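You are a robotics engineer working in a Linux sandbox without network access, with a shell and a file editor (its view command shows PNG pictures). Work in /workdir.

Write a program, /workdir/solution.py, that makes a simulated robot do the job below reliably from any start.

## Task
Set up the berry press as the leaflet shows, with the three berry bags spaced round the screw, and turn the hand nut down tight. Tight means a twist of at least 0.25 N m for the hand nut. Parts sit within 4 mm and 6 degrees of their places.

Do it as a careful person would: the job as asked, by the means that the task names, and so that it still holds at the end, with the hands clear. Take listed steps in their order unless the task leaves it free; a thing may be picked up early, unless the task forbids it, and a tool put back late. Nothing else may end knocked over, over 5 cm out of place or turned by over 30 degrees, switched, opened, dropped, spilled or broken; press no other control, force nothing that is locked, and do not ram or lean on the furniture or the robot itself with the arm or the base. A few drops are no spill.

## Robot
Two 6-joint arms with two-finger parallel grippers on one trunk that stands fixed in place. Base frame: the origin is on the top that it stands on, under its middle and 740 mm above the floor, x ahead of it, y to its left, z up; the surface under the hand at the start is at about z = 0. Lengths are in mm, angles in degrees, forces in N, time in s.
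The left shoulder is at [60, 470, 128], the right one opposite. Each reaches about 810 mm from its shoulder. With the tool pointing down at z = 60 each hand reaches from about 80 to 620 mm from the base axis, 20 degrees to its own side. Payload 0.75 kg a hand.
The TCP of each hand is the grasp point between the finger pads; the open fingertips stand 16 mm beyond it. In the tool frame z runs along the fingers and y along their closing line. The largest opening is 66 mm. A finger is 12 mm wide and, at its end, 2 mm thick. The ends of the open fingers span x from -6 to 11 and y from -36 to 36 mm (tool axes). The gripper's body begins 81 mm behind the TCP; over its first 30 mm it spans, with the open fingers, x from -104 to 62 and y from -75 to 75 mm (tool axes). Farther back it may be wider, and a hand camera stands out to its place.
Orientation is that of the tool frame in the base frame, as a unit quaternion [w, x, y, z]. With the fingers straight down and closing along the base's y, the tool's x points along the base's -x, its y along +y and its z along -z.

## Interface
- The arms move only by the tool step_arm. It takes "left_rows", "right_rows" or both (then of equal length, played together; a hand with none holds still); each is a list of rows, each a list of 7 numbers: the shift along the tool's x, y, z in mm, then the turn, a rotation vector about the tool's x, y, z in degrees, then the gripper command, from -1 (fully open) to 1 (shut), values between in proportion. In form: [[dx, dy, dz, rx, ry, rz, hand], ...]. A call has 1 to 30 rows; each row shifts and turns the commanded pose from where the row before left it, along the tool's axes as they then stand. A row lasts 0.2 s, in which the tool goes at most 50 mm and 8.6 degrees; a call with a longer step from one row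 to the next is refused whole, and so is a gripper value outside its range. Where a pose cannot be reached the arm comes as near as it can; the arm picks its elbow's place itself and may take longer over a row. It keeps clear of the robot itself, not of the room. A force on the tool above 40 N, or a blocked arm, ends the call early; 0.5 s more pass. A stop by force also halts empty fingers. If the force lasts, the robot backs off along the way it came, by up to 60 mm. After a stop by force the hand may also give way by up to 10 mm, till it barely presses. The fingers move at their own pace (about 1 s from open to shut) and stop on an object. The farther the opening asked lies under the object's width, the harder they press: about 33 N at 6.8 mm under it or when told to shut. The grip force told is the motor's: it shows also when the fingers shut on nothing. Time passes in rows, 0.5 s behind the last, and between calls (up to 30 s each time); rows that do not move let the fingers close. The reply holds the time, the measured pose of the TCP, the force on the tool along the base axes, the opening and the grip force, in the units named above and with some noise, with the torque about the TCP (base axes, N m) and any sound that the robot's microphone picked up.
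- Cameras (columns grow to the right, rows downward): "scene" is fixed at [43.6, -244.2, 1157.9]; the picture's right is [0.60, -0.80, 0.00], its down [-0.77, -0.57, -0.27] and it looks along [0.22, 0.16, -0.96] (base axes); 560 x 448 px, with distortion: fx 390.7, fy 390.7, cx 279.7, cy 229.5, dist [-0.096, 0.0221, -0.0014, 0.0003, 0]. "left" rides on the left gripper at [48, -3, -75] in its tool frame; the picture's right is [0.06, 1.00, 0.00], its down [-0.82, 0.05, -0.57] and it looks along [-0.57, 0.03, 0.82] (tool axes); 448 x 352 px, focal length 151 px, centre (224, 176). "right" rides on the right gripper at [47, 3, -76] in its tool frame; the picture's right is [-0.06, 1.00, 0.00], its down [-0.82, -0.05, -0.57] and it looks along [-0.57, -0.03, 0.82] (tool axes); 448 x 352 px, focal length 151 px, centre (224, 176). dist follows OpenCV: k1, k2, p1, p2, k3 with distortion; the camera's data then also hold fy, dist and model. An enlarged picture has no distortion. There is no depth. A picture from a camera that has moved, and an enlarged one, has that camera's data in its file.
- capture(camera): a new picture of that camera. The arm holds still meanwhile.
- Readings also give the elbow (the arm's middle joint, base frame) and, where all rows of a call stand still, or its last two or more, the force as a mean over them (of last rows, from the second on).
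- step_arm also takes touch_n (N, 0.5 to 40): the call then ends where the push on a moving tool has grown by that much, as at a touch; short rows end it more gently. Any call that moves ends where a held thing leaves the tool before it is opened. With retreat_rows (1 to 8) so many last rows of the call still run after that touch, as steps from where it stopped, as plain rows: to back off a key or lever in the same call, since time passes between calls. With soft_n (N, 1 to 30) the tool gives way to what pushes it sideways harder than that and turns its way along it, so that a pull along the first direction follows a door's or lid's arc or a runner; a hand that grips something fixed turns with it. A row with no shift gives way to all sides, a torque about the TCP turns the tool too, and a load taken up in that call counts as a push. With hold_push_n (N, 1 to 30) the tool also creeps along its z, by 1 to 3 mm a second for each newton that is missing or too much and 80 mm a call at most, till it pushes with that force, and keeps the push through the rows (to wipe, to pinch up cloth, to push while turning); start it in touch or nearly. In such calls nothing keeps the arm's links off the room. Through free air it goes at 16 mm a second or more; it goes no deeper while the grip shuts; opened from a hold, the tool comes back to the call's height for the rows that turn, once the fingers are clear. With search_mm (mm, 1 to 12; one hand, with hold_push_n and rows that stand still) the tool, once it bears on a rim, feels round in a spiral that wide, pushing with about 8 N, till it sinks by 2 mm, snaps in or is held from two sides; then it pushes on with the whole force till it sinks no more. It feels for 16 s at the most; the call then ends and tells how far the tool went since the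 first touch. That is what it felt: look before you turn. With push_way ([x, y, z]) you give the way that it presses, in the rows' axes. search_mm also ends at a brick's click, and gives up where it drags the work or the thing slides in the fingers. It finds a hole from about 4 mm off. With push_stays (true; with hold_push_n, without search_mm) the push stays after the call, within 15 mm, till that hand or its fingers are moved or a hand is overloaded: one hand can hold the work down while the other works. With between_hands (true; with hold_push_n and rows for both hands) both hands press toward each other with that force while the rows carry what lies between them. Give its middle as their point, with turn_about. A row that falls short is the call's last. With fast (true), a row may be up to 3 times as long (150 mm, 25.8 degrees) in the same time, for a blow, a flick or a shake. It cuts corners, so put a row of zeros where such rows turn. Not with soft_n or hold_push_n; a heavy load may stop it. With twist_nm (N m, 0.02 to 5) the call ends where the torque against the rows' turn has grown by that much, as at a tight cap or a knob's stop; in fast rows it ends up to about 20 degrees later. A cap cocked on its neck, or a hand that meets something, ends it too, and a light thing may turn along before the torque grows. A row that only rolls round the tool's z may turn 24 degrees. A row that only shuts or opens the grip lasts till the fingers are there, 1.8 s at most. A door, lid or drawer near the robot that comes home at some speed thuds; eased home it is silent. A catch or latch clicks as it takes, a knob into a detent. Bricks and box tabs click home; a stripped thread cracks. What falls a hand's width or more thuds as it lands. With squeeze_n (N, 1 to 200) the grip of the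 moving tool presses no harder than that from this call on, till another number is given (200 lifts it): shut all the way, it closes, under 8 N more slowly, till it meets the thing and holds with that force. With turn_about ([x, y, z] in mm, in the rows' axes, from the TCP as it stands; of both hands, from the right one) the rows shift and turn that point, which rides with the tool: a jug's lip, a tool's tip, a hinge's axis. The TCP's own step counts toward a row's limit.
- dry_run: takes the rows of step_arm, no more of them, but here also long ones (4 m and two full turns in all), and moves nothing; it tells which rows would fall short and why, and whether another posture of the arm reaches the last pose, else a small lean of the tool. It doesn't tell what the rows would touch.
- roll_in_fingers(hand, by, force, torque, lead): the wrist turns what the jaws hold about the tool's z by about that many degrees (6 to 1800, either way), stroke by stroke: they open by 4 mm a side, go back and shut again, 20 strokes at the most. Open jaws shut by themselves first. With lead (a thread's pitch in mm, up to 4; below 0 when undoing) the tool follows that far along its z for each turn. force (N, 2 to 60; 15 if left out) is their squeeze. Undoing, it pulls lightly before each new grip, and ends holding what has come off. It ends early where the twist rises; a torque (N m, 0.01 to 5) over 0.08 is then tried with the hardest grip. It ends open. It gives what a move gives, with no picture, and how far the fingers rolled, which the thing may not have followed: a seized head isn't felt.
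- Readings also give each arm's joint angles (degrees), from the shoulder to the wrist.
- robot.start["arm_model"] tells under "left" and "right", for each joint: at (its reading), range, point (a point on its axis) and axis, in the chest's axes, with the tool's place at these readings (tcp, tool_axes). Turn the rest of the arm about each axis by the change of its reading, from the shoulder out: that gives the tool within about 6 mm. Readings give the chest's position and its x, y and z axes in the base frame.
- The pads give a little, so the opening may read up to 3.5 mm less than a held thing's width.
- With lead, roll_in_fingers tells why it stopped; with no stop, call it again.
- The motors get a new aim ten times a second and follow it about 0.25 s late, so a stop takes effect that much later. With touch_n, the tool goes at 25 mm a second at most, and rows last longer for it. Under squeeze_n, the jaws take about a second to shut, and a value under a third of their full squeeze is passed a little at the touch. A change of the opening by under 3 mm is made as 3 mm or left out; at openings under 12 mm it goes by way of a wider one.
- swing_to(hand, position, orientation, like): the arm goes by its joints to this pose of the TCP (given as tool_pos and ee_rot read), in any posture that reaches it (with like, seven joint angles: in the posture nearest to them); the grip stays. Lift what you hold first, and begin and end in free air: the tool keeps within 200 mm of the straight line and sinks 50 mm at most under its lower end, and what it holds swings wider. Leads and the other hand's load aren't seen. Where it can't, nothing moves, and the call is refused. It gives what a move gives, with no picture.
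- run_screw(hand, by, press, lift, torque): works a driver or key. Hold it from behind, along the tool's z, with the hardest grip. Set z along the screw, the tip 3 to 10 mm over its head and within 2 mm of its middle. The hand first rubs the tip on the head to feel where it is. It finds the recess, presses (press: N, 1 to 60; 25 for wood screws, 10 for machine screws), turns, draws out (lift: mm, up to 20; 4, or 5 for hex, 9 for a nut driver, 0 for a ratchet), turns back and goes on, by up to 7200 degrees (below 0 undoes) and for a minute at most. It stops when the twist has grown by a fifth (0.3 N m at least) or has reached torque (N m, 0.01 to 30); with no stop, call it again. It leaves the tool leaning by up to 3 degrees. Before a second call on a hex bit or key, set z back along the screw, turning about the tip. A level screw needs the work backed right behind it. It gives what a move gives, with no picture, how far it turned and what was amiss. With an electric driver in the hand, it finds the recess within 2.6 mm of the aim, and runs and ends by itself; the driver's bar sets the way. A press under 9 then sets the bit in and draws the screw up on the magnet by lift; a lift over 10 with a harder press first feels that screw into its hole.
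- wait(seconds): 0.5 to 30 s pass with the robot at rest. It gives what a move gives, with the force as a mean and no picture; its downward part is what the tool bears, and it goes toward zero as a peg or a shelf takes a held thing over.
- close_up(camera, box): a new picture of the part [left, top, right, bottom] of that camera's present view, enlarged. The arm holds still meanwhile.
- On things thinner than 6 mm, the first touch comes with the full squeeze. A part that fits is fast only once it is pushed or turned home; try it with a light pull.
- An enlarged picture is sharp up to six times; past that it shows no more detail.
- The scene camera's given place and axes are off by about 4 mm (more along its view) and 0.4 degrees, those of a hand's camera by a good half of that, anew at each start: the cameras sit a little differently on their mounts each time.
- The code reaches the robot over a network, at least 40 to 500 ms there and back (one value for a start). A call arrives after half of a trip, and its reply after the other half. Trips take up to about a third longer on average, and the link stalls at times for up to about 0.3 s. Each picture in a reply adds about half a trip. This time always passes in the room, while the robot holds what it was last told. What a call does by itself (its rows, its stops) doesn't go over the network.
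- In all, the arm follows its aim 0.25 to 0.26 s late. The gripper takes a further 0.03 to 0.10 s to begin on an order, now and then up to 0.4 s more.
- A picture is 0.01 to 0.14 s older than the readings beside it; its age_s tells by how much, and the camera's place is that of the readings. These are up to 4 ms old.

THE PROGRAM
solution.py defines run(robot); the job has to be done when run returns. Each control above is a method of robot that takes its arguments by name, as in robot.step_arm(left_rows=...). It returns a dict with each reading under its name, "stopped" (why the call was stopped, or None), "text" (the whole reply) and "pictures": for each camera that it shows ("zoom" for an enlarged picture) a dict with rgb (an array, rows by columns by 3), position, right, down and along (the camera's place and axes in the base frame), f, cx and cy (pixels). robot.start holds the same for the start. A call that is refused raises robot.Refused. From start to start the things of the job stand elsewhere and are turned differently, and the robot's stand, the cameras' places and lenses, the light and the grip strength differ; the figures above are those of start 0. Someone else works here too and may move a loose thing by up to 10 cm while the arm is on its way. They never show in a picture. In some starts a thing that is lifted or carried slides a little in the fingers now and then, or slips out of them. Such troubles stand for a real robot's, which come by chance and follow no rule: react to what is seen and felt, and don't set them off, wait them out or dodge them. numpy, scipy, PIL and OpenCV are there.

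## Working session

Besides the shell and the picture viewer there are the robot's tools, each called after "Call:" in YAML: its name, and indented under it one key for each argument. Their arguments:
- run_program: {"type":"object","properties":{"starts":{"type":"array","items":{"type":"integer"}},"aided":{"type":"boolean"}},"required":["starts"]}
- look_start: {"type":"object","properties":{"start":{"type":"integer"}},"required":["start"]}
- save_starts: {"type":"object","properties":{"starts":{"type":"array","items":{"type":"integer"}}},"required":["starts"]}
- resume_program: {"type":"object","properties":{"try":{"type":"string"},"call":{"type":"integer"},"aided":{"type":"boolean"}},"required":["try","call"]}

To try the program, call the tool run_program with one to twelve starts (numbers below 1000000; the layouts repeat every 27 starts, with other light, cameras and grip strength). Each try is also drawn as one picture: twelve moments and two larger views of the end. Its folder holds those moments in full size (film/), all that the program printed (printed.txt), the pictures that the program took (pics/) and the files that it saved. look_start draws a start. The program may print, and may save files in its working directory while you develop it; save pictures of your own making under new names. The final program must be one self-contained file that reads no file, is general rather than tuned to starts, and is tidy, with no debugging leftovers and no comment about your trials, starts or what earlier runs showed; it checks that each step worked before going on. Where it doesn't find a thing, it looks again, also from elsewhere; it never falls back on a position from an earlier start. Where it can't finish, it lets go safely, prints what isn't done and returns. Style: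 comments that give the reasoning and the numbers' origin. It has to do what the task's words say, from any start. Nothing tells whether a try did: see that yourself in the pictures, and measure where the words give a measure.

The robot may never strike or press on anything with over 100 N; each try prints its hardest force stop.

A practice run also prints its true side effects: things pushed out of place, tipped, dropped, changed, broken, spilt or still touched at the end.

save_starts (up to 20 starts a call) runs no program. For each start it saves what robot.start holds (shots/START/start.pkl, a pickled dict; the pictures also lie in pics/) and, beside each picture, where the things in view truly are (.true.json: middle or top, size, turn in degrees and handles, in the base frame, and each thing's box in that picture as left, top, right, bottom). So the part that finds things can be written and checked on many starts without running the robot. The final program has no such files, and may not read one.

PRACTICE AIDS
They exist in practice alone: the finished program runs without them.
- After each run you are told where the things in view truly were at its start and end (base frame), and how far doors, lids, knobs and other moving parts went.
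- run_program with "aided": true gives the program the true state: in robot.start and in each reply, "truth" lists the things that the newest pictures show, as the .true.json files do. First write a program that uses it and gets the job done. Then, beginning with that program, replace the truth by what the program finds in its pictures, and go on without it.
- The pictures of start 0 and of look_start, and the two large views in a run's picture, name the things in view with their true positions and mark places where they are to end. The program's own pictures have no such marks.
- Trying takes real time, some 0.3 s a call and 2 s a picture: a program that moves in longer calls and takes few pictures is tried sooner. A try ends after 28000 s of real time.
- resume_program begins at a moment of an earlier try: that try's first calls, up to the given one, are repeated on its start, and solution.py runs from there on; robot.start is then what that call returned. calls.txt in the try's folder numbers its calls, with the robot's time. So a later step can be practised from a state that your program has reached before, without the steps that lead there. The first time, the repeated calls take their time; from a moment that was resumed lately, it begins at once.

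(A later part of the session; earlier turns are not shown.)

Call:
run_program:
  starts: [1]

```text
start 1: the program ran to its end; ended at 32 s after 36 calls; force stops 0; side effects: none; picture: runs/005_start1/film.png
truly, at the start (base frame, mm): press pan middle [339.0, 1.0, 85.0], turned -90.0 degrees; drain plate middle [453.0, -380.0, 10.0], turned -4.0 degrees; berry bag middle [462.0, 475.0, 25.0], turned 123.0 degrees; berry bag middle [258.0, 254.0, 25.0], turned -110.0 degrees; berry bag middle [73.0, 215.0, 25.0], turned -111.0 degrees; stave middle [376.0, 441.0, 54.0], turned 160.0 degrees; stave middle [168.0, 190.0, 54.0], turned -101.0 degrees; stave middle [489.0, 361.0, 54.0], turned -84.0 degrees; stave middle [166.0, 142.0, 54.0], turned -2.0 degrees; stave middle [140.0, 84.0, 54.0], turned -53.0 degrees; stave middle [239.0, 472.0, 54.0], turned -155.0 degrees; stave middle [136.0, 257.0, 54.0], turned 125.0 degrees; stave middle [469.0, 270.0, 54.0], turned 30.0 degrees; stave middle [249.0, 182.0, 54.0], turned 44.0 degrees; stave middle [69.0, 161.0, 54.0], turned -74.0 degrees; hoop middle [187.0, -246.0, 8.0], turned -137.0 degrees
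truly, at the end (base frame, mm): press pan middle [339.0, 1.0, 85.0], turned -90.0 degrees; drain plate middle [453.0, -380.0, 10.0], turned -4.0 degrees; berry bag middle [258.0, 254.0, 25.0], turned -110.0 degrees; berry bag middle [73.0, 215.0, 25.0], turned -111.0 degrees; stave middle [376.0, 441.0, 54.0], turned 160.0 degrees; stave middle [168.0, 190.0, 54.0], turned -101.0 degrees; stave middle [489.0, 361.0, 54.0], turned -84.0 degrees; stave middle [166.0, 142.0, 54.0], turned -2.0 degrees; stave middle [140.0, 84.0, 54.0], turned -53.0 degrees; stave middle [239.0, 472.0, 54.0], turned -155.0 degrees; stave middle [136.0, 257.0, 54.0], turned 125.0 degrees; stave middle [469.0, 270.0, 54.0], turned 30.0 degrees; stave middle [249.0, 182.0, 54.0], turned 44.0 degrees; stave middle [69.0, 161.0, 54.0], turned -74.0 degrees; hoop middle [187.0, -246.0, 8.0], turned -137.0 degrees; ram middle [478.0, -201.0, 28.0], turned -53.0 degrees
ay([301.2, 277.6, 363.3]), 'right': array([-0.0566,  0.9983,  0.0141]), 'down': array([0.8266, 0.0389, 0.5614]), 'along': array([ 0.5599,  0.0435, -0.8274]), 'f': 177.2, 'cx': 262.8, 'cy': 206.5, 'age_s': 0.045, 'rgb': (352, 448, 3)}
dict_keys(['stopped', 'text', 'time_s', 'left_tool_pos', 'left_ee_rot', 'left_wrist_force', 'left_mean force', 'left_wrist_torque', 'left_finger_gap', 'left_finger_force', 'left_joint angles', 'left_elbow', 'right_tool_pos', 'right_ee_rot', 'right_wrist_force', 'right_mean force', 'right_wrist_torque', 'right_finger_gap', 'right_finger_force', 'right_joint angles', 'right_elbow', 'chest position', 'chest axes', 'pictures']) time_s: 29.2
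left_tool_pos: [347.3, 281.5, 286.6]
left_ee_rot: [-0.009, 0.001, 1.0, 0.007]
left_wrist_force: [2.7, -1.0, 0.0]
left_mean force: [1.88, -1.19, -0.93]
left_wrist_torque: [-0.15, -0.09, -0.01]
left_finger_gap: 66.0
left_finger_force: 0.1
left_joint angles: [33.3, -1.1, 0.0, 80.1, -0.1, 102.3, 33.1]
left_elbow: [105.0, 439.9, 429.0]
right_tool_pos: [396.4, -470.1, 286.5]
right_ee_rot: [-0.006, -0.002, 1.0, -0.001]
right_wrist_force: [-0.3, 0.8, -0.4]
right_mean force: [-0.7, 0.33, -0.04]
right_wrist_torque: [0.01, -0.03, -0.01]
right_finger_gap: 66.0
right_finger_force: 0.0
right_joint angles: [0.1, -2.9, 0.0, 82.2, -0.1, 101.4, -0.2]
right_elbow: [104.1, -470.0, 430.9]
chest position: [-0.1, -0.0, 128.0]
chest axes: [[1.0, 0.0, 0.0], [0.0, 1.0, 0.0], [0.0, 0.0, 1.0]] 0.8171675205230713
swing real 0.85 t 30.3 [299.3, 203.5, 274.6] [-0.007, 0.0, 1.0, 0.009] [48.1, 1.4, 0.0, 79.4, -0.1, 100.5, 48.1] [-6.6, 6.8, -6.2] None []
time_s: 30.3
left_tool_pos: [299.3, 203.5, 274.6]
left_ee_rot: [-0.007, 0.0, 1.0, 0.009]
left_wrist_force: [-6.6, 6.8, -6.2]
left_wrist_torque: [0.16, 0.07, -0.01]
left_finger_gap: 66.0
left_finger_force: 0.0
left_joint angles: [48.1, 1.4, 0.0, 79.4, -0.1, 100.5, 48.1]
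left_elbow: [104.0, 420.1, 427.1]
right_tool_pos: [396.4, -470.1, 286.5]
right_ee_rot: [-0.006, -0.002, 1.0, -0.001]
right_wrist_force: [-1.0, 0.2, -0.5]
right_wrist_torque: [0.03, -0.01, 0.02]
right_finger_gap: 66.0
right_finger_force: 0.0
right_joint angles: [0.1, -2.9, 0.0, 82.2, -0.1, 101.4, -0.2]
right_elbow: [104.1, -470.0, 430.9]
chest position: [-0.1, -0.0, 128.0]
chest axes: [[1.0, 0.0, 0.0], [0.0, 1.0, 0.0], [0.0, 0.0, 1.0]]
zero real 1.65 t 31.5 [298.9, 202.6, 274.9] [-0.007, 0.0, 1.0, 0.009] [48.2, 1.4, 0.0, 79.4, -0.1, 100.5, 48.1] [-5.6, 6.4, -5.4] None []
mm 0.08605384826660156
4.12.0 1.16.1 2.3.5
```

```bash
cd /workdir; cat $(ls -d runs/* | tail -1)/printed.txt
```

```text
/workdir/runs/005_start1 ['.link', 'solution.py', 'printed.txt', 'pics'] True 2
zero real 0.53 t 0.8 [345.8, 282.5, 291.1] [-0.005, 0.0, 1.0, 0.003] [33.2, -1.7, 0.0, 80.0, 0.1, 102.5, 33.2] [-0.9, 0.0, -1.4] None []
zero real 0.75 t 2.0 [345.8, 282.5, 291.2] [-0.005, 0.0, 1.0, 0.003] [33.2, -1.7, 0.0, 80.0, 0.1, 102.5, 33.2] [-1.1, -0.5, -1.2] None []
x+1 real 0.53 t 2.7 [345.8, 282.6, 291.2] [-0.005, 0.0, 1.0, 0.003] [33.2, -1.7, 0.0, 80.0, 0.1, 102.5, 33.2] [4.1, -3.9, 4.5] None []
x+1 real 0.52 t 3.5 [345.7, 282.6, 291.1] [-0.005, 0.0, 1.0, 0.003] [33.2, -1.7, 0.0, 80.0, 0.1, 102.5, 33.2] [2.7, -1.6, 2.1] None []
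x+1 real 0.50 t 4.3 [345.5, 282.4, 290.9] [-0.006, 0.0, 1.0, 0.003] [33.3, -1.7, 0.0, 80.0, 0.1, 102.5, 33.2] [6.2, -3.5, 5.2] None []
x+1 real 0.50 t 5.1 [344.7, 282.6, 289.4] [-0.008, 0.0, 1.0, 0.004] [33.3, -1.7, 0.0, 80.3, 0.1, 102.5, 33.3] [6.1, -4.5, 5.4] None []
x+1 real 0.83 t 6.0 [343.8, 282.2, 288.2] [-0.01, 0.0, 1.0, 0.005] [33.4, -1.8, 0.0, 80.6, 0.1, 102.4, 33.4] [7.5, -4.8, 5.7] None []
x+1 real 0.51 t 6.8 [342.6, 281.2, 287.1] [-0.01, 0.0, 1.0, 0.007] [33.7, -1.8, 0.0, 80.8, 0.0, 102.4, 33.6] [8.3, -4.3, 5.6] None []
x+10 real 0.55 t 7.6 [333.3, 281.2, 287.5] [-0.01, 0.001, 1.0, 0.007] [34.6, -3.3, 0.0, 82.5, 0.0, 102.2, 34.5] [8.3, -4.7, 6.5] None []
x+1 real 0.56 t 8.4 [331.8, 281.1, 287.5] [-0.01, 0.001, 1.0, 0.007] [34.8, -3.5, 0.0, 82.8, 0.0, 102.2, 34.7] [8.5, -5.1, 6.0] None []
x+1 real 0.55 t 9.2 [330.8, 280.4, 287.7] [-0.01, 0.0, 1.0, 0.007] [35.0, -3.6, 0.0, 82.8, 0.0, 102.2, 34.9] [7.8, -6.2, 5.6] None []
x-1 real 0.57 t 10.0 [330.7, 280.5, 287.6] [-0.01, 0.0, 1.0, 0.007] [35.0, -3.6, 0.0, 82.8, 0.0, 102.2, 34.9] [6.9, -5.1, 4.8] None []
x-2 real 0.56 t 10.8 [330.8, 280.8, 287.6] [-0.01, 0.0, 1.0, 0.007] [34.9, -3.6, 0.0, 82.9, 0.0, 102.2, 34.9] [2.5, -2.2, -0.3] None []
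x-2 real 0.78 t 11.5 [331.4, 281.7, 287.6] [-0.01, 0.0, 1.0, 0.007] [34.8, -3.6, 0.0, 82.8, 0.0, 102.2, 34.7] [-1.1, 1.4, -3.7] None []
x-2 real 0.57 t 12.3 [333.0, 282.7, 289.3] [-0.007, 0.0, 1.0, 0.005] [34.5, -3.6, 0.0, 82.5, 0.0, 102.2, 34.4] [-4.9, 3.4, -6.8] None []
x-2 real 0.57 t 13.1 [333.9, 282.6, 290.6] [-0.005, 0.0, 1.0, 0.004] [34.4, -3.6, 0.0, 82.3, 0.0, 102.2, 34.3] [-6.2, 3.3, -6.9] None []
x-9 real 0.58 t 13.8 [343.1, 283.3, 291.9] [-0.004, 0.0, 1.0, 0.003] [33.4, -2.4, 0.0, 80.6, 0.0, 102.3, 33.4] [-7.1, 4.9, -7.6] None []
y-200 real 1.28 t 15.6 [344.8, 83.4, 289.1] [-0.004, 0.001, 1.0, 0.007] [53.7, 36.5, 0.0, 22.4, -0.1, 122.0, 53.5] [-7.8, 11.6, -8.0] None []
zero real 0.81 t 16.8 [344.8, 82.9, 290.1] [-0.003, 0.001, 1.0, 0.005] [53.7, 36.8, 0.0, 21.6, -0.1, 122.3, 53.5] [-7.8, 11.3, -7.8] None []
z+50 real 0.90 t 17.8 [347.1, 79.9, 226.0] [-0.011, 0.0, 1.0, 0.017] [53.7, 29.6, 0.0, 47.6, -0.1, 105.1, 53.6] [10.0, -15.2, 6.3] None []
z-50 real 0.72 t 18.8 [344.9, 82.9, 287.9] [-0.004, 0.001, 1.0, 0.008] [53.7, 36.6, 0.0, 22.5, -0.1, 122.0, 53.5] [-8.6, 10.8, -7.6] None []
y+200 real 1.09 t 20.5 [346.9, 277.5, 286.2] [-0.01, 0.0, 1.0, 0.007] [33.9, -0.7, 0.0, 79.7, 0.0, 102.4, 33.8] [7.6, -4.8, 6.2] None []
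zero real 0.77 t 21.7 [346.4, 279.2, 285.8] [-0.01, 0.0, 1.0, 0.008] [33.7, -0.9, 0.0, 80.1, 0.0, 102.4, 33.7] [8.7, -5.4, 5.5] None []
rz 48 real 0.77 t 22.8 [346.4, 280.7, 285.9] [-0.013, 0.403, 0.915, 0.002] [33.4, -1.0, 0.0, 80.1, 0.0, 102.5, -14.3] [2.6, -1.9, -0.2] None []
rz -48 real 0.87 t 23.7 [346.7, 281.1, 286.1] [-0.011, 0.007, 1.0, 0.007] [33.3, -1.0, 0.0, 80.1, 0.1, 102.5, 32.5] [3.1, -2.5, 0.9] None []
shut real 1.09 t 25.3 [347.0, 281.0, 286.3] [-0.01, 0.001, 1.0, 0.006] [33.3, -1.0, 0.0, 80.1, 0.1, 102.3, 33.1] [5.8, -5.2, 3.6] None []
half real 0.83 t 26.5 [347.1, 281.3, 286.5] [-0.01, 0.001, 1.0, 0.007] [33.3, -1.1, 0.0, 80.1, 0.0, 102.3, 33.1] [1.5, -1.0, -0.9] None []
open real 0.76 t 27.7 [347.2, 281.5, 286.6] [-0.009, 0.001, 1.0, 0.007] [33.3, -1.1, 0.0, 80.1, -0.1, 102.3, 33.1] [1.4, -1.6, -1.4] None []
time_s: 27.7
left_tool_pos: [347.2, 281.5, 286.6]
left_ee_rot: [-0.009, 0.001, 1.0, 0.007]
left_wrist_force: [1.4, -1.6, -1.4]
left_mean force: [1.72, -1.4, -1.2]
left_wrist_torque: [-0.13, -0.1, 0.03]
left_finger_gap: 66.0
left_finger_force: 0.1
left_joint angles: [33.3, -1.1, 0.0, 80.1, -0.1, 102.3, 33.1]
left_elbow: [105.0, 439.9, 429.0]
right_tool_pos: [396.4, -470.0, 286.5]
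right_ee_rot: [-0.006, -0.002, 1.0, -0.001]
right_wrist_force: [-1.2, -0.4, 0.9]
right_mean force: [-0.58, 0.2, -0.25]
right_wrist_torque: [-0.03, -0.03, 0.01]
right_finger_gap: 66.0
right_finger_force: 0.0
right_joint angles: [0.1, -2.9, 0.0, 82.2, -0.1, 101.4, -0.2]
right_elbow: [104.1, -470.0, 430.9]
left joints allow a turn about the tool's z of: [200.0, -140.0]
chest position: [-0.1, -0.0, 128.0]
chest axes: [[1.0, 0.0, 0.0], [0.0, 1.0, 0.0], [0.0, 0.0, 1.0]]
dict_keys(['stopped', 'text', 'time_s', 'left_tool_pos', 'left_ee_rot', 'left_wrist_force', 'left_mean force', 'left_wrist_torque', 'left_finger_gap', 'left_finger_force', 'left_joint angles', 'left_elbow', 'right_tool_pos', 'right_ee_rot', 'right_wrist_force', 'right_mean force', 'right_wrist_torque', 'right_finger_gap', 'right_finger_force', 'right_joint angles', 'right_elbow', "left joints allow a turn about the tool's z of", 'chest position', 'chest axes', 'pictures'])
{'stopped': None, 'text': 'left hand would fall short: row 1 (row 1: joint 5 at its end (1 is at the shoulder); short by 397.0 mm and 0.0 degrees; no clear posture reaches the last pose from here)', 'left hand would fall short': 'row 1 (row 1: joint 5 at its end (1 is at the shoulder); short by 397.0 mm and 0.0 degrees; no clear posture reaches the last pose from here)', 'pictures': {}} 0.14730453491210938
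dict_keys(['stopped', 'text', 'taken', 'pictures']) taken 0.37439727783203125
dict_keys(['stopped', 'text', '2.93 times; it has an f, cx and cy of its own', 'pictures']) 2.93 times; it has an f, cx and cy of its own 0.45943331718444824 {'position': array([301.3, 277.6, 363.2]), 'right': array([-0.0566,  0.9983,  0.0142]), 'down': array([0.8266, 0.0389, 0.5614]), 'along': array([ 0.5599,  0.0435, -0.8274]), 'f': 442.9, 'cx': 221.1, 'cy': 369.6, 'age_s': 0.024, 'rgb': (352, 448, 3)}
dict_keys(['stopped', 'text', '1.00 times; it has an f, cx and cy of its own', 'pictures']) 1.00 times; it has an f, cx and cy of its own 0.34777402877807617 {'position': array([301.3, 277.6, 363.2]), 'right': array([-0.0566,  0.9983,  0.0141]), 'down': array([0.8266, 0.0389, 0.5614]), 'along': array([ 0.5599,  0.0435, -0.8274]), 'f': 151.0, 'cx': 224.0, 'cy': 176.0, 'age_s': 0.045, 'rgb': (352, 448, 3)}
dict_keys(['stopped', 'text', '1.17 times; it has an f, cx and cy of its own', 'pictures']) 1.17 times; it has an f, cx and cy of its own 0.3367283344268799 {'position': array([301.2, 277.6, 363.3]), 'right': array([-0.0566,  0.9983,  0.0141]), 'down': array([0.8266, 0.0389, 0.5614]), 'along': array([ 0.5599,  0.0435, -0.8274]), 'f': 177.2, 'cx': 262.8, 'cy': 206.5, 'age_s': 0.045, 'rgb': (352, 448, 3)}
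dict_keys(['stopped', 'text', 'time_s', 'left_tool_pos', 'left_ee_rot', 'left_wrist_force', 'left_mean force', 'left_wrist_torque', 'left_finger_gap', 'left_finger_force', 'left_joint angles', 'left_elbow', 'right_tool_pos', 'right_ee_rot', 'right_wrist_force', 'right_mean force', 'right_wrist_torque', 'right_finger_gap', 'right_finger_force', 'right_joint angles', 'right_elbow', 'chest position', 'chest axes', 'pictures']) time_s: 29.2
left_tool_pos: [347.3, 281.5, 286.6]
left_ee_rot: [-0.009, 0.001, 1.0, 0.007]
left_wrist_force: [2.7, -1.0, 0.0]
left_mean force: [1.88, -1.19, -0.93]
left_wrist_torque: [-0.15, -0.09, -0.01]
left_finger_gap: 66.0
left_finger_force: 0.1
left_joint angles: [33.3, -1.1, 0.0, 80.1, -0.1, 102.3, 33.1]
left_elbow: [105.0, 439.9, 429.0]
right_tool_pos: [396.4, -470.1, 286.5]
right_ee_rot: [-0.006, -0.002, 1.0, -0.001]
right_wrist_force: [-0.3, 0.8, -0.4]
right_mean force: [-0.7, 0.33, -0.04]
right_wrist_torque: [0.01, -0.03, -0.01]
right_finger_gap: 66.0
right_finger_force: 0.0
right_joint angles: [0.1, -2.9, 0.0, 82.2, -0.1, 101.4, -0.2]
right_elbow: [104.1, -470.0, 430.9]
chest position: [-0.1, -0.0, 128.0]
chest axes: [[1.0, 0.0, 0.0], [0.0, 1.0, 0.0], [0.0, 0.0, 1.0]] 0.8171675205230713
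swing real 0.85 t 30.3 [299.3, 203.5, 274.6] [-0.007, 0.0, 1.0, 0.009] [48.1, 1.4, 0.0, 79.4, -0.1, 100.5, 48.1] [-6.6, 6.8, -6.2] None []
time_s: 30.3
left_tool_pos: [299.3, 203.5, 274.6]
left_ee_rot: [-0.007, 0.0, 1.0, 0.009]
left_wrist_force: [-6.6, 6.8, -6.2]
left_wrist_torque: [0.16, 0.07, -0.01]
left_finger_gap: 66.0
left_finger_force: 0.0
left_joint angles: [48.1, 1.4, 0.0, 79.4, -0.1, 100.5, 48.1]
left_elbow: [104.0, 420.1, 427.1]
right_tool_pos: [396.4, -470.1, 286.5]
right_ee_rot: [-0.006, -0.002, 1.0, -0.001]
right_wrist_force: [-1.0, 0.2, -0.5]
right_wrist_torque: [0.03, -0.01, 0.02]
right_finger_gap: 66.0
right_finger_force: 0.0
right_joint angles: [0.1, -2.9, 0.0, 82.2, -0.1, 101.4, -0.2]
right_elbow: [104.1, -470.0, 430.9]
chest position: [-0.1, -0.0, 128.0]
chest axes: [[1.0, 0.0, 0.0], [0.0, 1.0, 0.0], [0.0, 0.0, 1.0]]
zero real 1.65 t 31.5 [298.9, 202.6, 274.9] [-0.007, 0.0, 1.0, 0.009] [48.2, 1.4, 0.0, 79.4, -0.1, 100.5, 48.1] [-5.6, 6.4, -5.4] None []
mm 0.08605384826660156
4.12.0 1.16.1 2.3.5
```

```bash
mkdir -p /workdir/dev; cd /workdir; cat > dev/base.py <<'EOF'
"""Dev helpers for first experiments."""
import numpy as np, pickle, time
from scipy.spatial.transform import Rotation as Rot
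D=np.pi/180
def Rx(a): c,s=np.cos(a*D),np.sin(a*D); return np.array([[1,0,0],[0,c,-s],[0,s,c]])
def Ry(a): c,s=np.cos(a*D),np.sin(a*D); return np.array([[c,0,s],[0,1,0],[-s,0,c]])
def Rz(a): c,s=np.cos(a*D),np.sin(a*D); return np.array([[c,-s,0],[s,c,0],[0,0,1]])
def TT(R=np.eye(3),p=(0,0,0)):
    T=np.eye(4);T[:3,:3]=R;T[:3,3]=p;return T
inv=np.linalg.inv
SH={'left':np.array([60,470,128.]),'right':np.array([60,-470,128.])}
SG={'left':np.array([-1,1,1,-1,1,-1.]),'right':np.ones(6)}
LO=np.array([-175,-104,2,-175,-105,-175.]);HI=np.array([175,70,178,175,126,175.])
def fk(h,q):
    A=Rz(q[0]); e=SH[h]+A@Ry(q[1])@[60,0,300]; F=A@Ry(q[1]+q[2]); w=e+F[:,2]*300
    R=F@Rz(q[3])@Ry(q[4])@Rz(q[5]); return TT(R,w+R[:,2]*200)
def ik(h,T):
    w=T[:3,3]-200*T[:3,2]-SH[h]; q1=np.arctan2(w[1],w[0])/D; r=np.hypot(w[0],w[1]); d=np.hypot(r,w[2]); L=np.hypot(60,300)
    c=(d*d-L*L-9e4)/(600*L)
    if abs(c)>1: return None
    b=np.arccos(c); u=np.arctan2(r,w[2])-np.arctan2(300*np.sin(b),L+300*np.cos(b)); o=np.arctan2(60,300)
    q2=(u-o)/D; q3=(b+o)/D
    M=(Rz(q1)@Ry(q2+q3)).T@T[:3,:3]
    q=np.array([q1,q2,q3,np.arctan2(M[1,2],M[0,2])/D,np.arccos(np.clip(M[2,2],-1,1))/D,np.arctan2(M[2,1],-M[2,0])/D])
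    return q if np.all(q>=LO)&np.all(q<=HI) else None
def readT(r,h):
    q=r[h+'_ee_rot']; return TT(Rot.from_quat([q[1],q[2],q[3],q[0]]).as_matrix(),r[h+'_tool_pos'])
def readq(r,h): return np.array(r[h+'_joint angles'])[[0,1,3,4,5,6]]*SG[h]
def tool(p,az=0,tilt=0,roll=0):
    """tool leaning so that the fingers point toward azimuth az"""
    return TT(Rz(az)@Ry(180-tilt)@Rz(roll),p)
class Bot:
    def __init__(s,robot):
        s.r=robot; s.last=robot.start; s.cmd={h:readT(s.last,h) for h in SH}; s.grip={h:-1 for h in SH}; s.log=[]; s.pics=[]
    def rows(s,h,Ts):
        out=[];C=s.cmd[h]
        for T in Ts:
            d=inv(C)@T; out.append([*map(float,d[:3,3]),*map(float,Rot.from_matrix(d[:3,:3]).as_rotvec()/D),s.grip[h]]); C=T
        return out
    def play(s,h,Ts,**kw):
        for i in range(0,len(Ts),30):
            r=s.r.step_arm(**{h+'_rows':s.rows(h,Ts[i:i+30])},**kw); s.last=r; s.cmd[h]=Ts[i:i+30][-1]
            s.log.append((h,s.cmd[h].copy(),{k:v for k,v in r.items() if k!='pictures'}))
            if r['stopped']: print('STOP',r['stopped']); s.cmd[h]=readT(r,h); break
        return r
    def line(s,h,T,step=35,still=0,**kw):
        C=s.cmd[h]; rv=Rot.from_matrix(C[:3,:3].T@T[:3,:3]).as_rotvec()
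        n=max(1,int(np.ceil(max(np.linalg.norm(T[:3,3]-C[:3,3])/step,np.linalg.norm(rv)/D/7))))
        return s.play(h,[TT(C[:3,:3]@Rot.from_rotvec(rv*k/n).as_matrix(),C[:3,3]+(T[:3,3]-C[:3,3])*k/n) for k in range(1,n+1)]+[T]*still,**kw)
    def joint(s,h,T,still=0):
        q0=ik(h,s.cmd[h]);q1=ik(h,T)
        if q1 is None: print('no ik',h,T[:3,3]); return None
        n=1
        while True:
            Ts=[fk(h,q0+(q1-q0)*k/n) for k in range(1,n+1)]; R=np.array(s.rows(h,Ts))
            if np.linalg.norm(R[:,:3],axis=1).max()<45 and np.linalg.norm(R[:,3:6],axis=1).max()<8.3: break
            n+=1
        return s.play(h,Ts+[Ts[-1]]*still)
    def hand(s,h,g,**kw):
        s.grip[h]=g; return s.play(h,[s.cmd[h]],**kw)
    def shot(s,cam,box=None,tag=''):
        p=s.r.capture(camera=cam)['pictures'][cam] if box is None else s.r.close_up(camera=cam,box=[int(b) for b in box])['pictures']['zoom']
        p=dict(p,cam=cam,tag=tag,read={k:v for k,v in s.last.items() if k!='pictures'}); s.pics.append(p); return p
    def save(s): pickle.dump({'log':s.log,'pics':s.pics,'start':s.r.start},open('log.pkl','wb'))
def proj(p,X):
    d=np.asarray(X,float)-p['position']; z=d@p['along']; x=d@p['right']/z; y=d@p['down']/z
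    if 'dist' in p:
        k1,k2,p1,p2,k3=p['dist']; r2=x*x+y*y; g=1+k1*r2+k2*r2**2+k3*r2**3
        x,y=x*g+2*p1*x*y+p2*(r2+2*x*x),y*g+p1*(r2+2*y*y)+2*p2*x*y
    return np.stack([p['cx']+p['f']*x,p['cy']+p.get('fy',p['f'])*y],-1)
EOF
cat > solution.py <<'EOF'
import sys; sys.path.insert(0,'/workdir/dev')
from base import *
def run(robot):
    b=Bot(robot)
    pan=np.array([330,100,30.])
    sc=robot.start['pictures']['scene']
    def zoomat(cam,X,half,tag):
        p=sc if cam=='scene' else b.shot(cam,tag=tag+'_wide')
        u=proj(p,X); W,H=p['rgb'].shape[1],p['rgb'].shape[0]
        hw,hh=half,half*H/W; u=np.clip(u,[hw,hh],[W-hw,H-hh])
        return b.shot(cam,[u[0]-hw,u[1]-hh,u[0]+hw,u[1]+hh],tag)
    zoomat('scene',pan,50,'pan_scene')
    # pan from many postures of the left arm
    for p,az,tilt,roll in [((330,180,260),-50,0,0),((280,160,240),-50,0,0),((330,100,230),-50,0,0),((330,100,230),-50,0,60),((330,100,230),-50,0,120),((330,100,230),-50,0,-60),((330,100,230),-50,0,-120),
            ((380,130,230),-50,0,0),((270,60,230),-50,0,0),((370,40,230),-50,15,0),((370,40,250),-50,30,0),((370,40,250),-50,30,60),((370,40,250),-50,30,-60),((330,100,230),-20,25,0),((330,100,230),-80,25,0),((330,100,230),-50,0,0),((310,125,200),-50,0,0)]:
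        if b.joint('left',tool(p,az,tilt,roll),still=3) is None: continue
        zoomat('left',pan,100,'pan')
    # grippers seen from each other
    b.joint('left',tool((330,150,300),-90,0,90),still=2)
    b.joint('right',tool((330,-200,300),60,30,0))
    b.joint('right',tool((330,-60,420),90,110,0),still=2)
    zoomat('right',(330,150,380),120,'grip_a')
    b.joint('left',tool((330,150,300),-90,0,0),still=2)
    zoomat('right',(330,150,380),120,'grip_b')
    b.joint('left',tool((330,150,300),-90,0,170),still=2)
    zoomat('right',(330,150,380),120,'grip_c')
    b.joint('left',tool((330,100,380),-90,90,0),still=2)
    zoomat('right',(330,150,380),120,'grip_d')
    b.save()
EOF
```

```text
(no output)
```

Call:
run_program:
  starts: [12]
  aided: true

```text
start 12: the program ran to its end; ended at 105 s after 67 calls; force stops 0; side effects: none; picture: runs/006_start12/film.png
truly, at the start (base frame, mm): press pan middle [330.0, 100.0, 85.0], turned -90.0 degrees; drain plate middle [626.0, -150.0, 10.0], turned -173.0 degrees; berry bag middle [473.0, 402.0, 25.0], turned -11.0 degrees; berry bag middle [265.0, 574.0, 25.0], turned 58.0 degrees; berry bag middle [182.0, 325.0, 25.0], turned -131.0 degrees; stave middle [473.0, 237.0, 54.0], turned 10.0 degrees; stave middle [331.0, 571.0, 54.0], turned 161.0 degrees; stave middle [210.0, 249.0, 54.0], turned 0.0 degrees; stave middle [231.0, 469.0, 54.0], turned 155.0 degrees; stave middle [140.0, 256.0, 54.0], turned 123.0 degrees; stave middle [271.0, 358.0, 54.0], turned 166.0 degrees; stave middle [139.0, 134.0, 54.0], turned 119.0 degrees; stave middle [353.0, 235.0, 54.0], turned -64.0 degrees; stave middle [209.0, 534.0, 17.0], turned -10.0 degrees; stave middle [478.0, 186.0, 54.0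], turned 47.0 degrees; hoop middle [152.0, -269.0, 8.0], turned 31.0 degrees
truly, at the end (base frame, mm): press pan middle [330.0, 100.0, 85.0], turned -90.0 degrees; drain plate middle [626.0, -150.0, 10.0], turned -173.0 degrees; berry bag middle [473.0, 402.0, 25.0], turned -11.0 degrees; berry bag middle [265.0, 574.0, 25.0], turned 58.0 degrees; berry bag middle [182.0, 325.0, 25.0], turned -131.0 degrees; stave middle [473.0, 237.0, 54.0], turned 10.0 degrees; stave middle [331.0, 571.0, 54.0], turned 161.0 degrees; stave middle [210.0, 249.0, 54.0], turned 0.0 degrees; stave middle [231.0, 469.0, 54.0], turned 155.0 degrees; stave middle [140.0, 256.0, 54.0], turned 123.0 degrees; stave middle [271.0, 358.0, 54.0], turned 166.0 degrees; stave middle [139.0, 134.0, 54.0], turned 119.0 degrees; stave middle [353.0, 235.0, 54.0], turned -64.0 degrees; stave middle [209.0, 534.0, 17.0], turned -10.0 degrees; stave middle [478.0, 186.0, 54.0], turned 47.0 degrees; hoop middle [152.0, -269.0, 8.0], turned 31.0 degrees
```

```bash
cd /workdir; cat runs/006_start12/printed.txt; cat > dev/showlog.py <<'EOF'
import sys,pickle
from PIL import Image, ImageDraw
L=pickle.load(open(sys.argv[1]+'/log.pkl','rb')); cols=int(sys.argv[2]); sc=float(sys.argv[3]); sel=sys.argv[4:]
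P=[(i,p) for i,p in enumerate(L['pics']) if p['tag'] in sel or str(i) in sel or any(s.endswith('*') and p['tag'].startswith(s[:-1]) for s in sel)]
w=int(max(p['rgb'].shape[1] for i,p in P)*sc);h=int(max(p['rgb'].shape[0] for i,p in P)*sc)
M=Image.new('RGB',(w*cols,h*((len(P)+cols-1)//cols)))
for k,(i,p) in enumerate(P):
    im=Image.fromarray(p['rgb']); im=im.resize((int(im.width*sc),int(im.height*sc)),Image.LANCZOS); ImageDraw.Draw(im).text((3,3),'%d %s'%(i,p['tag']),fill=(0,255,0)); M.paste(im,((k%cols)*w,(k//cols)*h))
M.save('/workdir/m1.png')
EOF
python3 dev/showlog.py runs/006_start12 4 0.8 'grip*'; cp m1.png m2.png; python3 dev/showlog.py runs/006_start12 5 0.7 pan
```

```text
(no output)
```

View /workdir/m1.png

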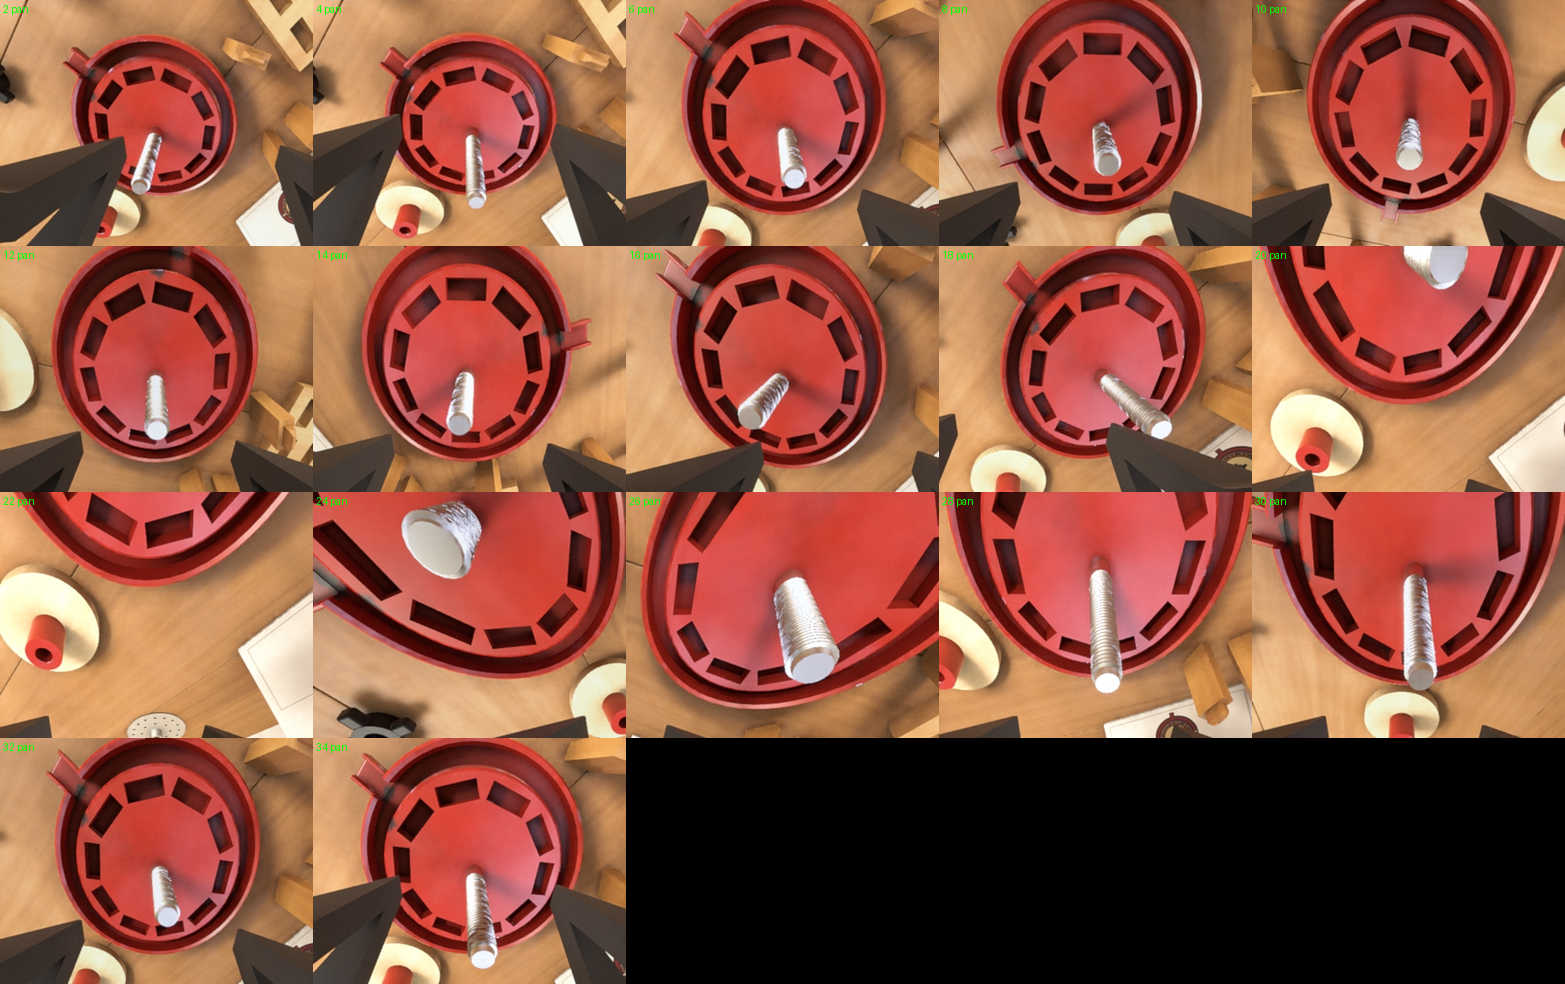

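View /workdir/m2.png

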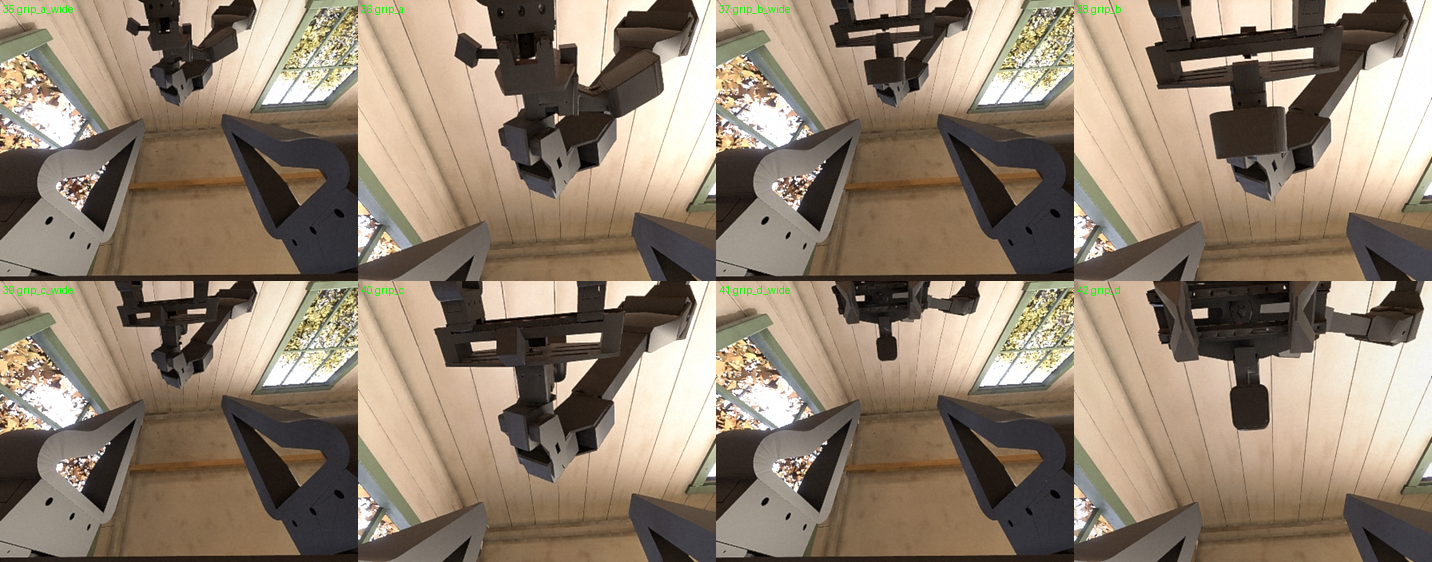

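```bash
cd /workdir; cat >> dev/base.py <<'EOF'
CAM={}
def camT(p): return TT(np.stack([p['right'],p['down'],p['along']],1),p['position'])
def lookat(b,h,eye,at,spin=0):
    """tool pose whose camera is at eye, looking at 'at'; spin 0: tool's -x side up / away"""
    X=inv(readT(b.r.start,h))@camT(b.r.start['pictures'][h])
    z=np.array(at,float)-eye; z/=np.linalg.norm(z); x=np.cross([0,0,1.],z); x/=np.linalg.norm(x); y=np.cross(z,x)
    return TT(np.stack([x,y,z],1)@Rz(spin),eye)@inv(X)
def zoomat(b,cam,X,half,tag):
    if cam=='scene': p=b.r.start['pictures']['scene']
    else:
        p=dict(b.r.start['pictures'][cam]); C=readT(b.last,cam)@inv(readT(b.r.start,cam))@camT(p)
        p.update(position=C[:3,3],right=C[:3,0],down=C[:3,1],along=C[:3,2])
    u=proj(p,X); W,H=p['rgb'].shape[1],p['rgb'].shape[0]
    hw,hh=half,half*H/W; u=np.clip(u,[hw,hh],[W-hw,H-hh])
    return b.shot(cam,[u[0]-hw,u[1]-hh,u[0]+hw,u[1]+hh],tag)
EOF
cat > solution.py <<'EOF'
import sys; sys.path.insert(0,'/workdir/dev')
from base import *
def run(robot):
    b=Bot(robot)
    b.joint('left',tool((330,150,300),-90,0,90),still=2)
    b.joint('right',tool((330,-200,300),60,30,0))
    b.joint('right',tool((330,-80,330),90,60,0),still=2)
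    for roll in (90,0,-90,170):
        b.joint('left',tool((330,150,300),-90,0,roll),still=2)
        zoomat(b,'right',(330,150,370),80,'grip')
    b.hand('left',0.6)
    b.joint('left',tool((330,150,300),-90,0,0),still=2)
    zoomat(b,'right',(330,150,370),80,'grip')
    zoomat(b,'right',(330,150,320),40,'grip')
    b.shot('left',tag='own'); b.shot('left',[164,100,284,194],'own')
    b.joint('left',tool((330,150,300),-90,0,90),still=2)
    zoomat(b,'right',(330,150,320),40,'grip')
    b.joint('left',tool((330,100,380),-90,90,0),still=2)
    b.hand('left',-1)
    zoomat(b,'right',(330,150,380),90,'grip')
    b.shot('left',[164,100,284,194],'own')
    b.joint('left',tool((330,300,300),-50,0,0),still=2)
    # parts: from several sides
    for name,X,half,eyes in [('ram',(395,-70,28),80,[(300,-200,150),(380,-130,230),(290,-120,130)]),('plate',(626,-150,10),80,[(520,-230,110),(560,-200,180)]),
          ('hoop',(152,-269,8),110,[(200,-300,200),(280,-250,200)]),('nut',(170,-5,10),50,[(150,-100,130),(130,-130,120),(165,-40,180)]),('pan',(330,100,40),90,[(250,-120,150),(330,-100,200)])]:
        for e in eyes:
            b.joint('right',tool((280,-200,280),50,0,0))
            T=lookat(b,'right',np.array(e,float),X); print(name,T[:3,3],ik('right',T))
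            if T[2,3]<70: T[2,3]=70
            if name in('ram','pan'): T[2,3]=max(T[2,3],100)
            U=T.copy(); U[2,3]+=100
            b.joint('right',U)
            if b.joint('right',T,still=2) is None: continue
            zoomat(b,'right',X,half,name)
            b.joint('right',U)
    b.joint('right',tool((280,-300,280),50,0,0))
    X=(139,134,54)
    for p,az,tilt,roll in [((139,134,150),-70,0,0),((139,134,150),-70,0,60),((139,134,150),-70,0,-60),((139,190,170),-90,30,0),((139,190,170),-90,10,0)]:
        b.joint('left',tool((150,150,250),az,tilt,roll)); b.joint('left',tool(p,az,tilt,roll),still=2)
        zoomat(b,'left',X,70,'stave'); zoomat(b,'left',(139,134,100),38,'stave')
    b.joint('left',tool((230,300,280),-50,0,0),still=2)
    b.joint('left',tool((330,400,280),-10,0,0),still=2)
    zoomat(b,'scene',(209,534,17),46,'lying')
    b.save()
EOF
```

```text
(no output)
```

Call:
run_program:
  starts: [12]
  aided: true

```text
start 12: the program ran to its end; ended at 183 s after 102 calls; force stops 0; side effects: none; picture: runs/007_start12/film.png
truly, at the start (base frame, mm): press pan middle [330.0, 100.0, 85.0], turned -90.0 degrees; drain plate middle [626.0, -150.0, 10.0], turned -173.0 degrees; berry bag middle [473.0, 402.0, 25.0], turned -11.0 degrees; berry bag middle [265.0, 574.0, 25.0], turned 58.0 degrees; berry bag middle [182.0, 325.0, 25.0], turned -131.0 degrees; stave middle [473.0, 237.0, 54.0], turned 10.0 degrees; stave middle [331.0, 571.0, 54.0], turned 161.0 degrees; stave middle [210.0, 249.0, 54.0], turned 0.0 degrees; stave middle [231.0, 469.0, 54.0], turned 155.0 degrees; stave middle [140.0, 256.0, 54.0], turned 123.0 degrees; stave middle [271.0, 358.0, 54.0], turned 166.0 degrees; stave middle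 [139.0, 134.0, 54.0], turned 119.0 degrees; stave middle [353.0, 235.0, 54.0], turned -64.0 degrees; stave middle [209.0, 534.0, 17.0], turned -10.0 degrees; stave middle [478.0, 186.0, 54.0], turned 47.0 degrees; hoop middle [152.0, -269.0, 8.0], turned 31.0 degrees
truly, at the end (base frame, mm): press pan middle [330.0, 100.0, 85.0], turned -90.0 degrees; drain plate middle [702.0, -109.0, 10.0], turned -172.0 degrees; berry bag middle [473.0, 402.0, 25.0], turned -11.0 degrees; berry bag middle [265.0, 574.0, 25.0], turned 58.0 degrees; berry bag middle [182.0, 325.0, 25.0], turned -131.0 degrees; stave middle [473.0, 237.0, 54.0], turned 10.0 degrees; stave middle [331.0, 571.0, 54.0], turned 161.0 degrees; stave middle [210.0, 249.0, 54.0], turned 0.0 degrees; stave middle [231.0, 469.0, 54.0], turned 155.0 degrees; stave middle [140.0, 256.0, 54.0], turned 123.0 degrees; stave middle [271.0, 358.0, 54.0], turned 166.0 degrees; stave middle [139.0, 134.0, 54.0], turned 119.0 degrees; stave middle [353.0, 235.0, 54.0], turned -64.0 degrees; stave middle [209.0, 534.0, 17.0], turned -10.0 degrees; stave middle [478.0, 186.0, 54.0], turned 47.0 degrees; hoop middle [152.0, -269.0, 8.0], turned 31.0 degrees
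ram [ 339.11730412 -144.47622798   92.26039074] [ 48.68009568   7.77239347 108.82439155   2.11977862  45.80981034
  -9.78656751]
ram [ 384.01567352 -109.08448264  143.4359733 ] [ 51.1866051   40.75946298  45.91146098  -8.01504322 109.70540285
 -29.79338399]
no ik right [ 384.01567352 -109.08448264  243.4359733 ]
no ik right [ 384.01567352 -109.08448264  243.4359733 ]
ram [346.921014   -91.59114023  67.55122043] [55.6994594  20.55241066 94.25658356 -8.47957067 53.73096857 31.19081236]
plate [ 573.63299557 -188.04770157   52.46373613] [ 27.81860715  39.20059028  66.21020045   3.30445261  56.99444552
 -13.97785382]
plate [ 586.76287698 -178.24849789   97.79576781] None
no ik right [ 586.76287698 -178.24849789  197.79576781]
no ik right [ 586.76287698 -178.24849789   97.79576781]
hoop [ 182.06945824 -289.82096244  113.27169963] [ 72.32554191 -19.99994928 135.17234287 -19.03134471  70.83822008
 -70.97082459]
hoop [ 235.08134097 -257.85749196  123.40046273] [  51.02970517  -12.62747539  124.24113697   -0.83761549   67.47899176
 -140.48854578]
nut [159.57759852 -48.79319029  57.66019447] [ 7.66760868e+01  1.85311364e+01  9.84601839e+01  5.74755010e-02
  5.92073729e+01 -4.85045282e+00]
nut [148.68653932 -67.74276587  58.99372766] [ 78.34588958   9.41888773 113.22678185  -2.37113439  42.60345778
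   4.24608399]
nut [165.70403672 -26.74921969  91.84765249] [ 77.38815375  39.82667678  58.72344874  -1.88841134 104.79853341
  -7.98521389]
pan [275.69243057 -45.90175913 107.6176342 ] [ 61.24347439   9.48597292 106.74465092   7.55280988  34.62648206
 -17.2554407 ]
pan [328.82301748 -33.63418032 140.49279113] [ 54.78726833  22.464944    77.07587176   9.97316662  67.41805743
 -41.3815014 ]
```

```bash
cd /workdir; R=$(ls -d runs/* | tail -1); cat $R/printed.txt;python3 dev/showlog.py $R 4 0.9 'grip*' own; cp m1.png m2.png; python3 dev/showlog.py $R 4 0.9 ram plate hoop nut pan; cp m1.png m3.png;  python3 dev/showlog.py $R 4 0.8 stave lying
```

```text
ram [ 339.11730412 -144.47622798   92.26039074] [ 48.68009568   7.77239347 108.82439155   2.11977862  45.80981034
  -9.78656751]
ram [ 384.01567352 -109.08448264  143.4359733 ] [ 51.1866051   40.75946298  45.91146098  -8.01504322 109.70540285
 -29.79338399]
no ik right [ 384.01567352 -109.08448264  243.4359733 ]
no ik right [ 384.01567352 -109.08448264  243.4359733 ]
ram [346.921014   -91.59114023  67.55122043] [55.6994594  20.55241066 94.25658356 -8.47957067 53.73096857 31.19081236]
plate [ 573.63299557 -188.04770157   52.46373613] [ 27.81860715  39.20059028  66.21020045   3.30445261  56.99444552
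 -13.97785382]
plate [ 586.76287698 -178.24849789   97.79576781] None
no ik right [ 586.76287698 -178.24849789  197.79576781]
no ik right [ 586.76287698 -178.24849789   97.79576781]
hoop [ 182.06945824 -289.82096244  113.27169963] [ 72.32554191 -19.99994928 135.17234287 -19.03134471  70.83822008
 -70.97082459]
hoop [ 235.08134097 -257.85749196  123.40046273] [  51.02970517  -12.62747539  124.24113697   -0.83761549   67.47899176
 -140.48854578]
nut [159.57759852 -48.79319029  57.66019447] [ 7.66760868e+01  1.85311364e+01  9.84601839e+01  5.74755010e-02
  5.92073729e+01 -4.85045282e+00]
nut [148.68653932 -67.74276587  58.99372766] [ 78.34588958   9.41888773 113.22678185  -2.37113439  42.60345778
   4.24608399]
nut [165.70403672 -26.74921969  91.84765249] [ 77.38815375  39.82667678  58.72344874  -1.88841134 104.79853341
  -7.98521389]
pan [275.69243057 -45.90175913 107.6176342 ] [ 61.24347439   9.48597292 106.74465092   7.55280988  34.62648206
 -17.2554407 ]
pan [328.82301748 -33.63418032 140.49279113] [ 54.78726833  22.464944    77.07587176   9.97316662  67.41805743
 -41.3815014 ]
```

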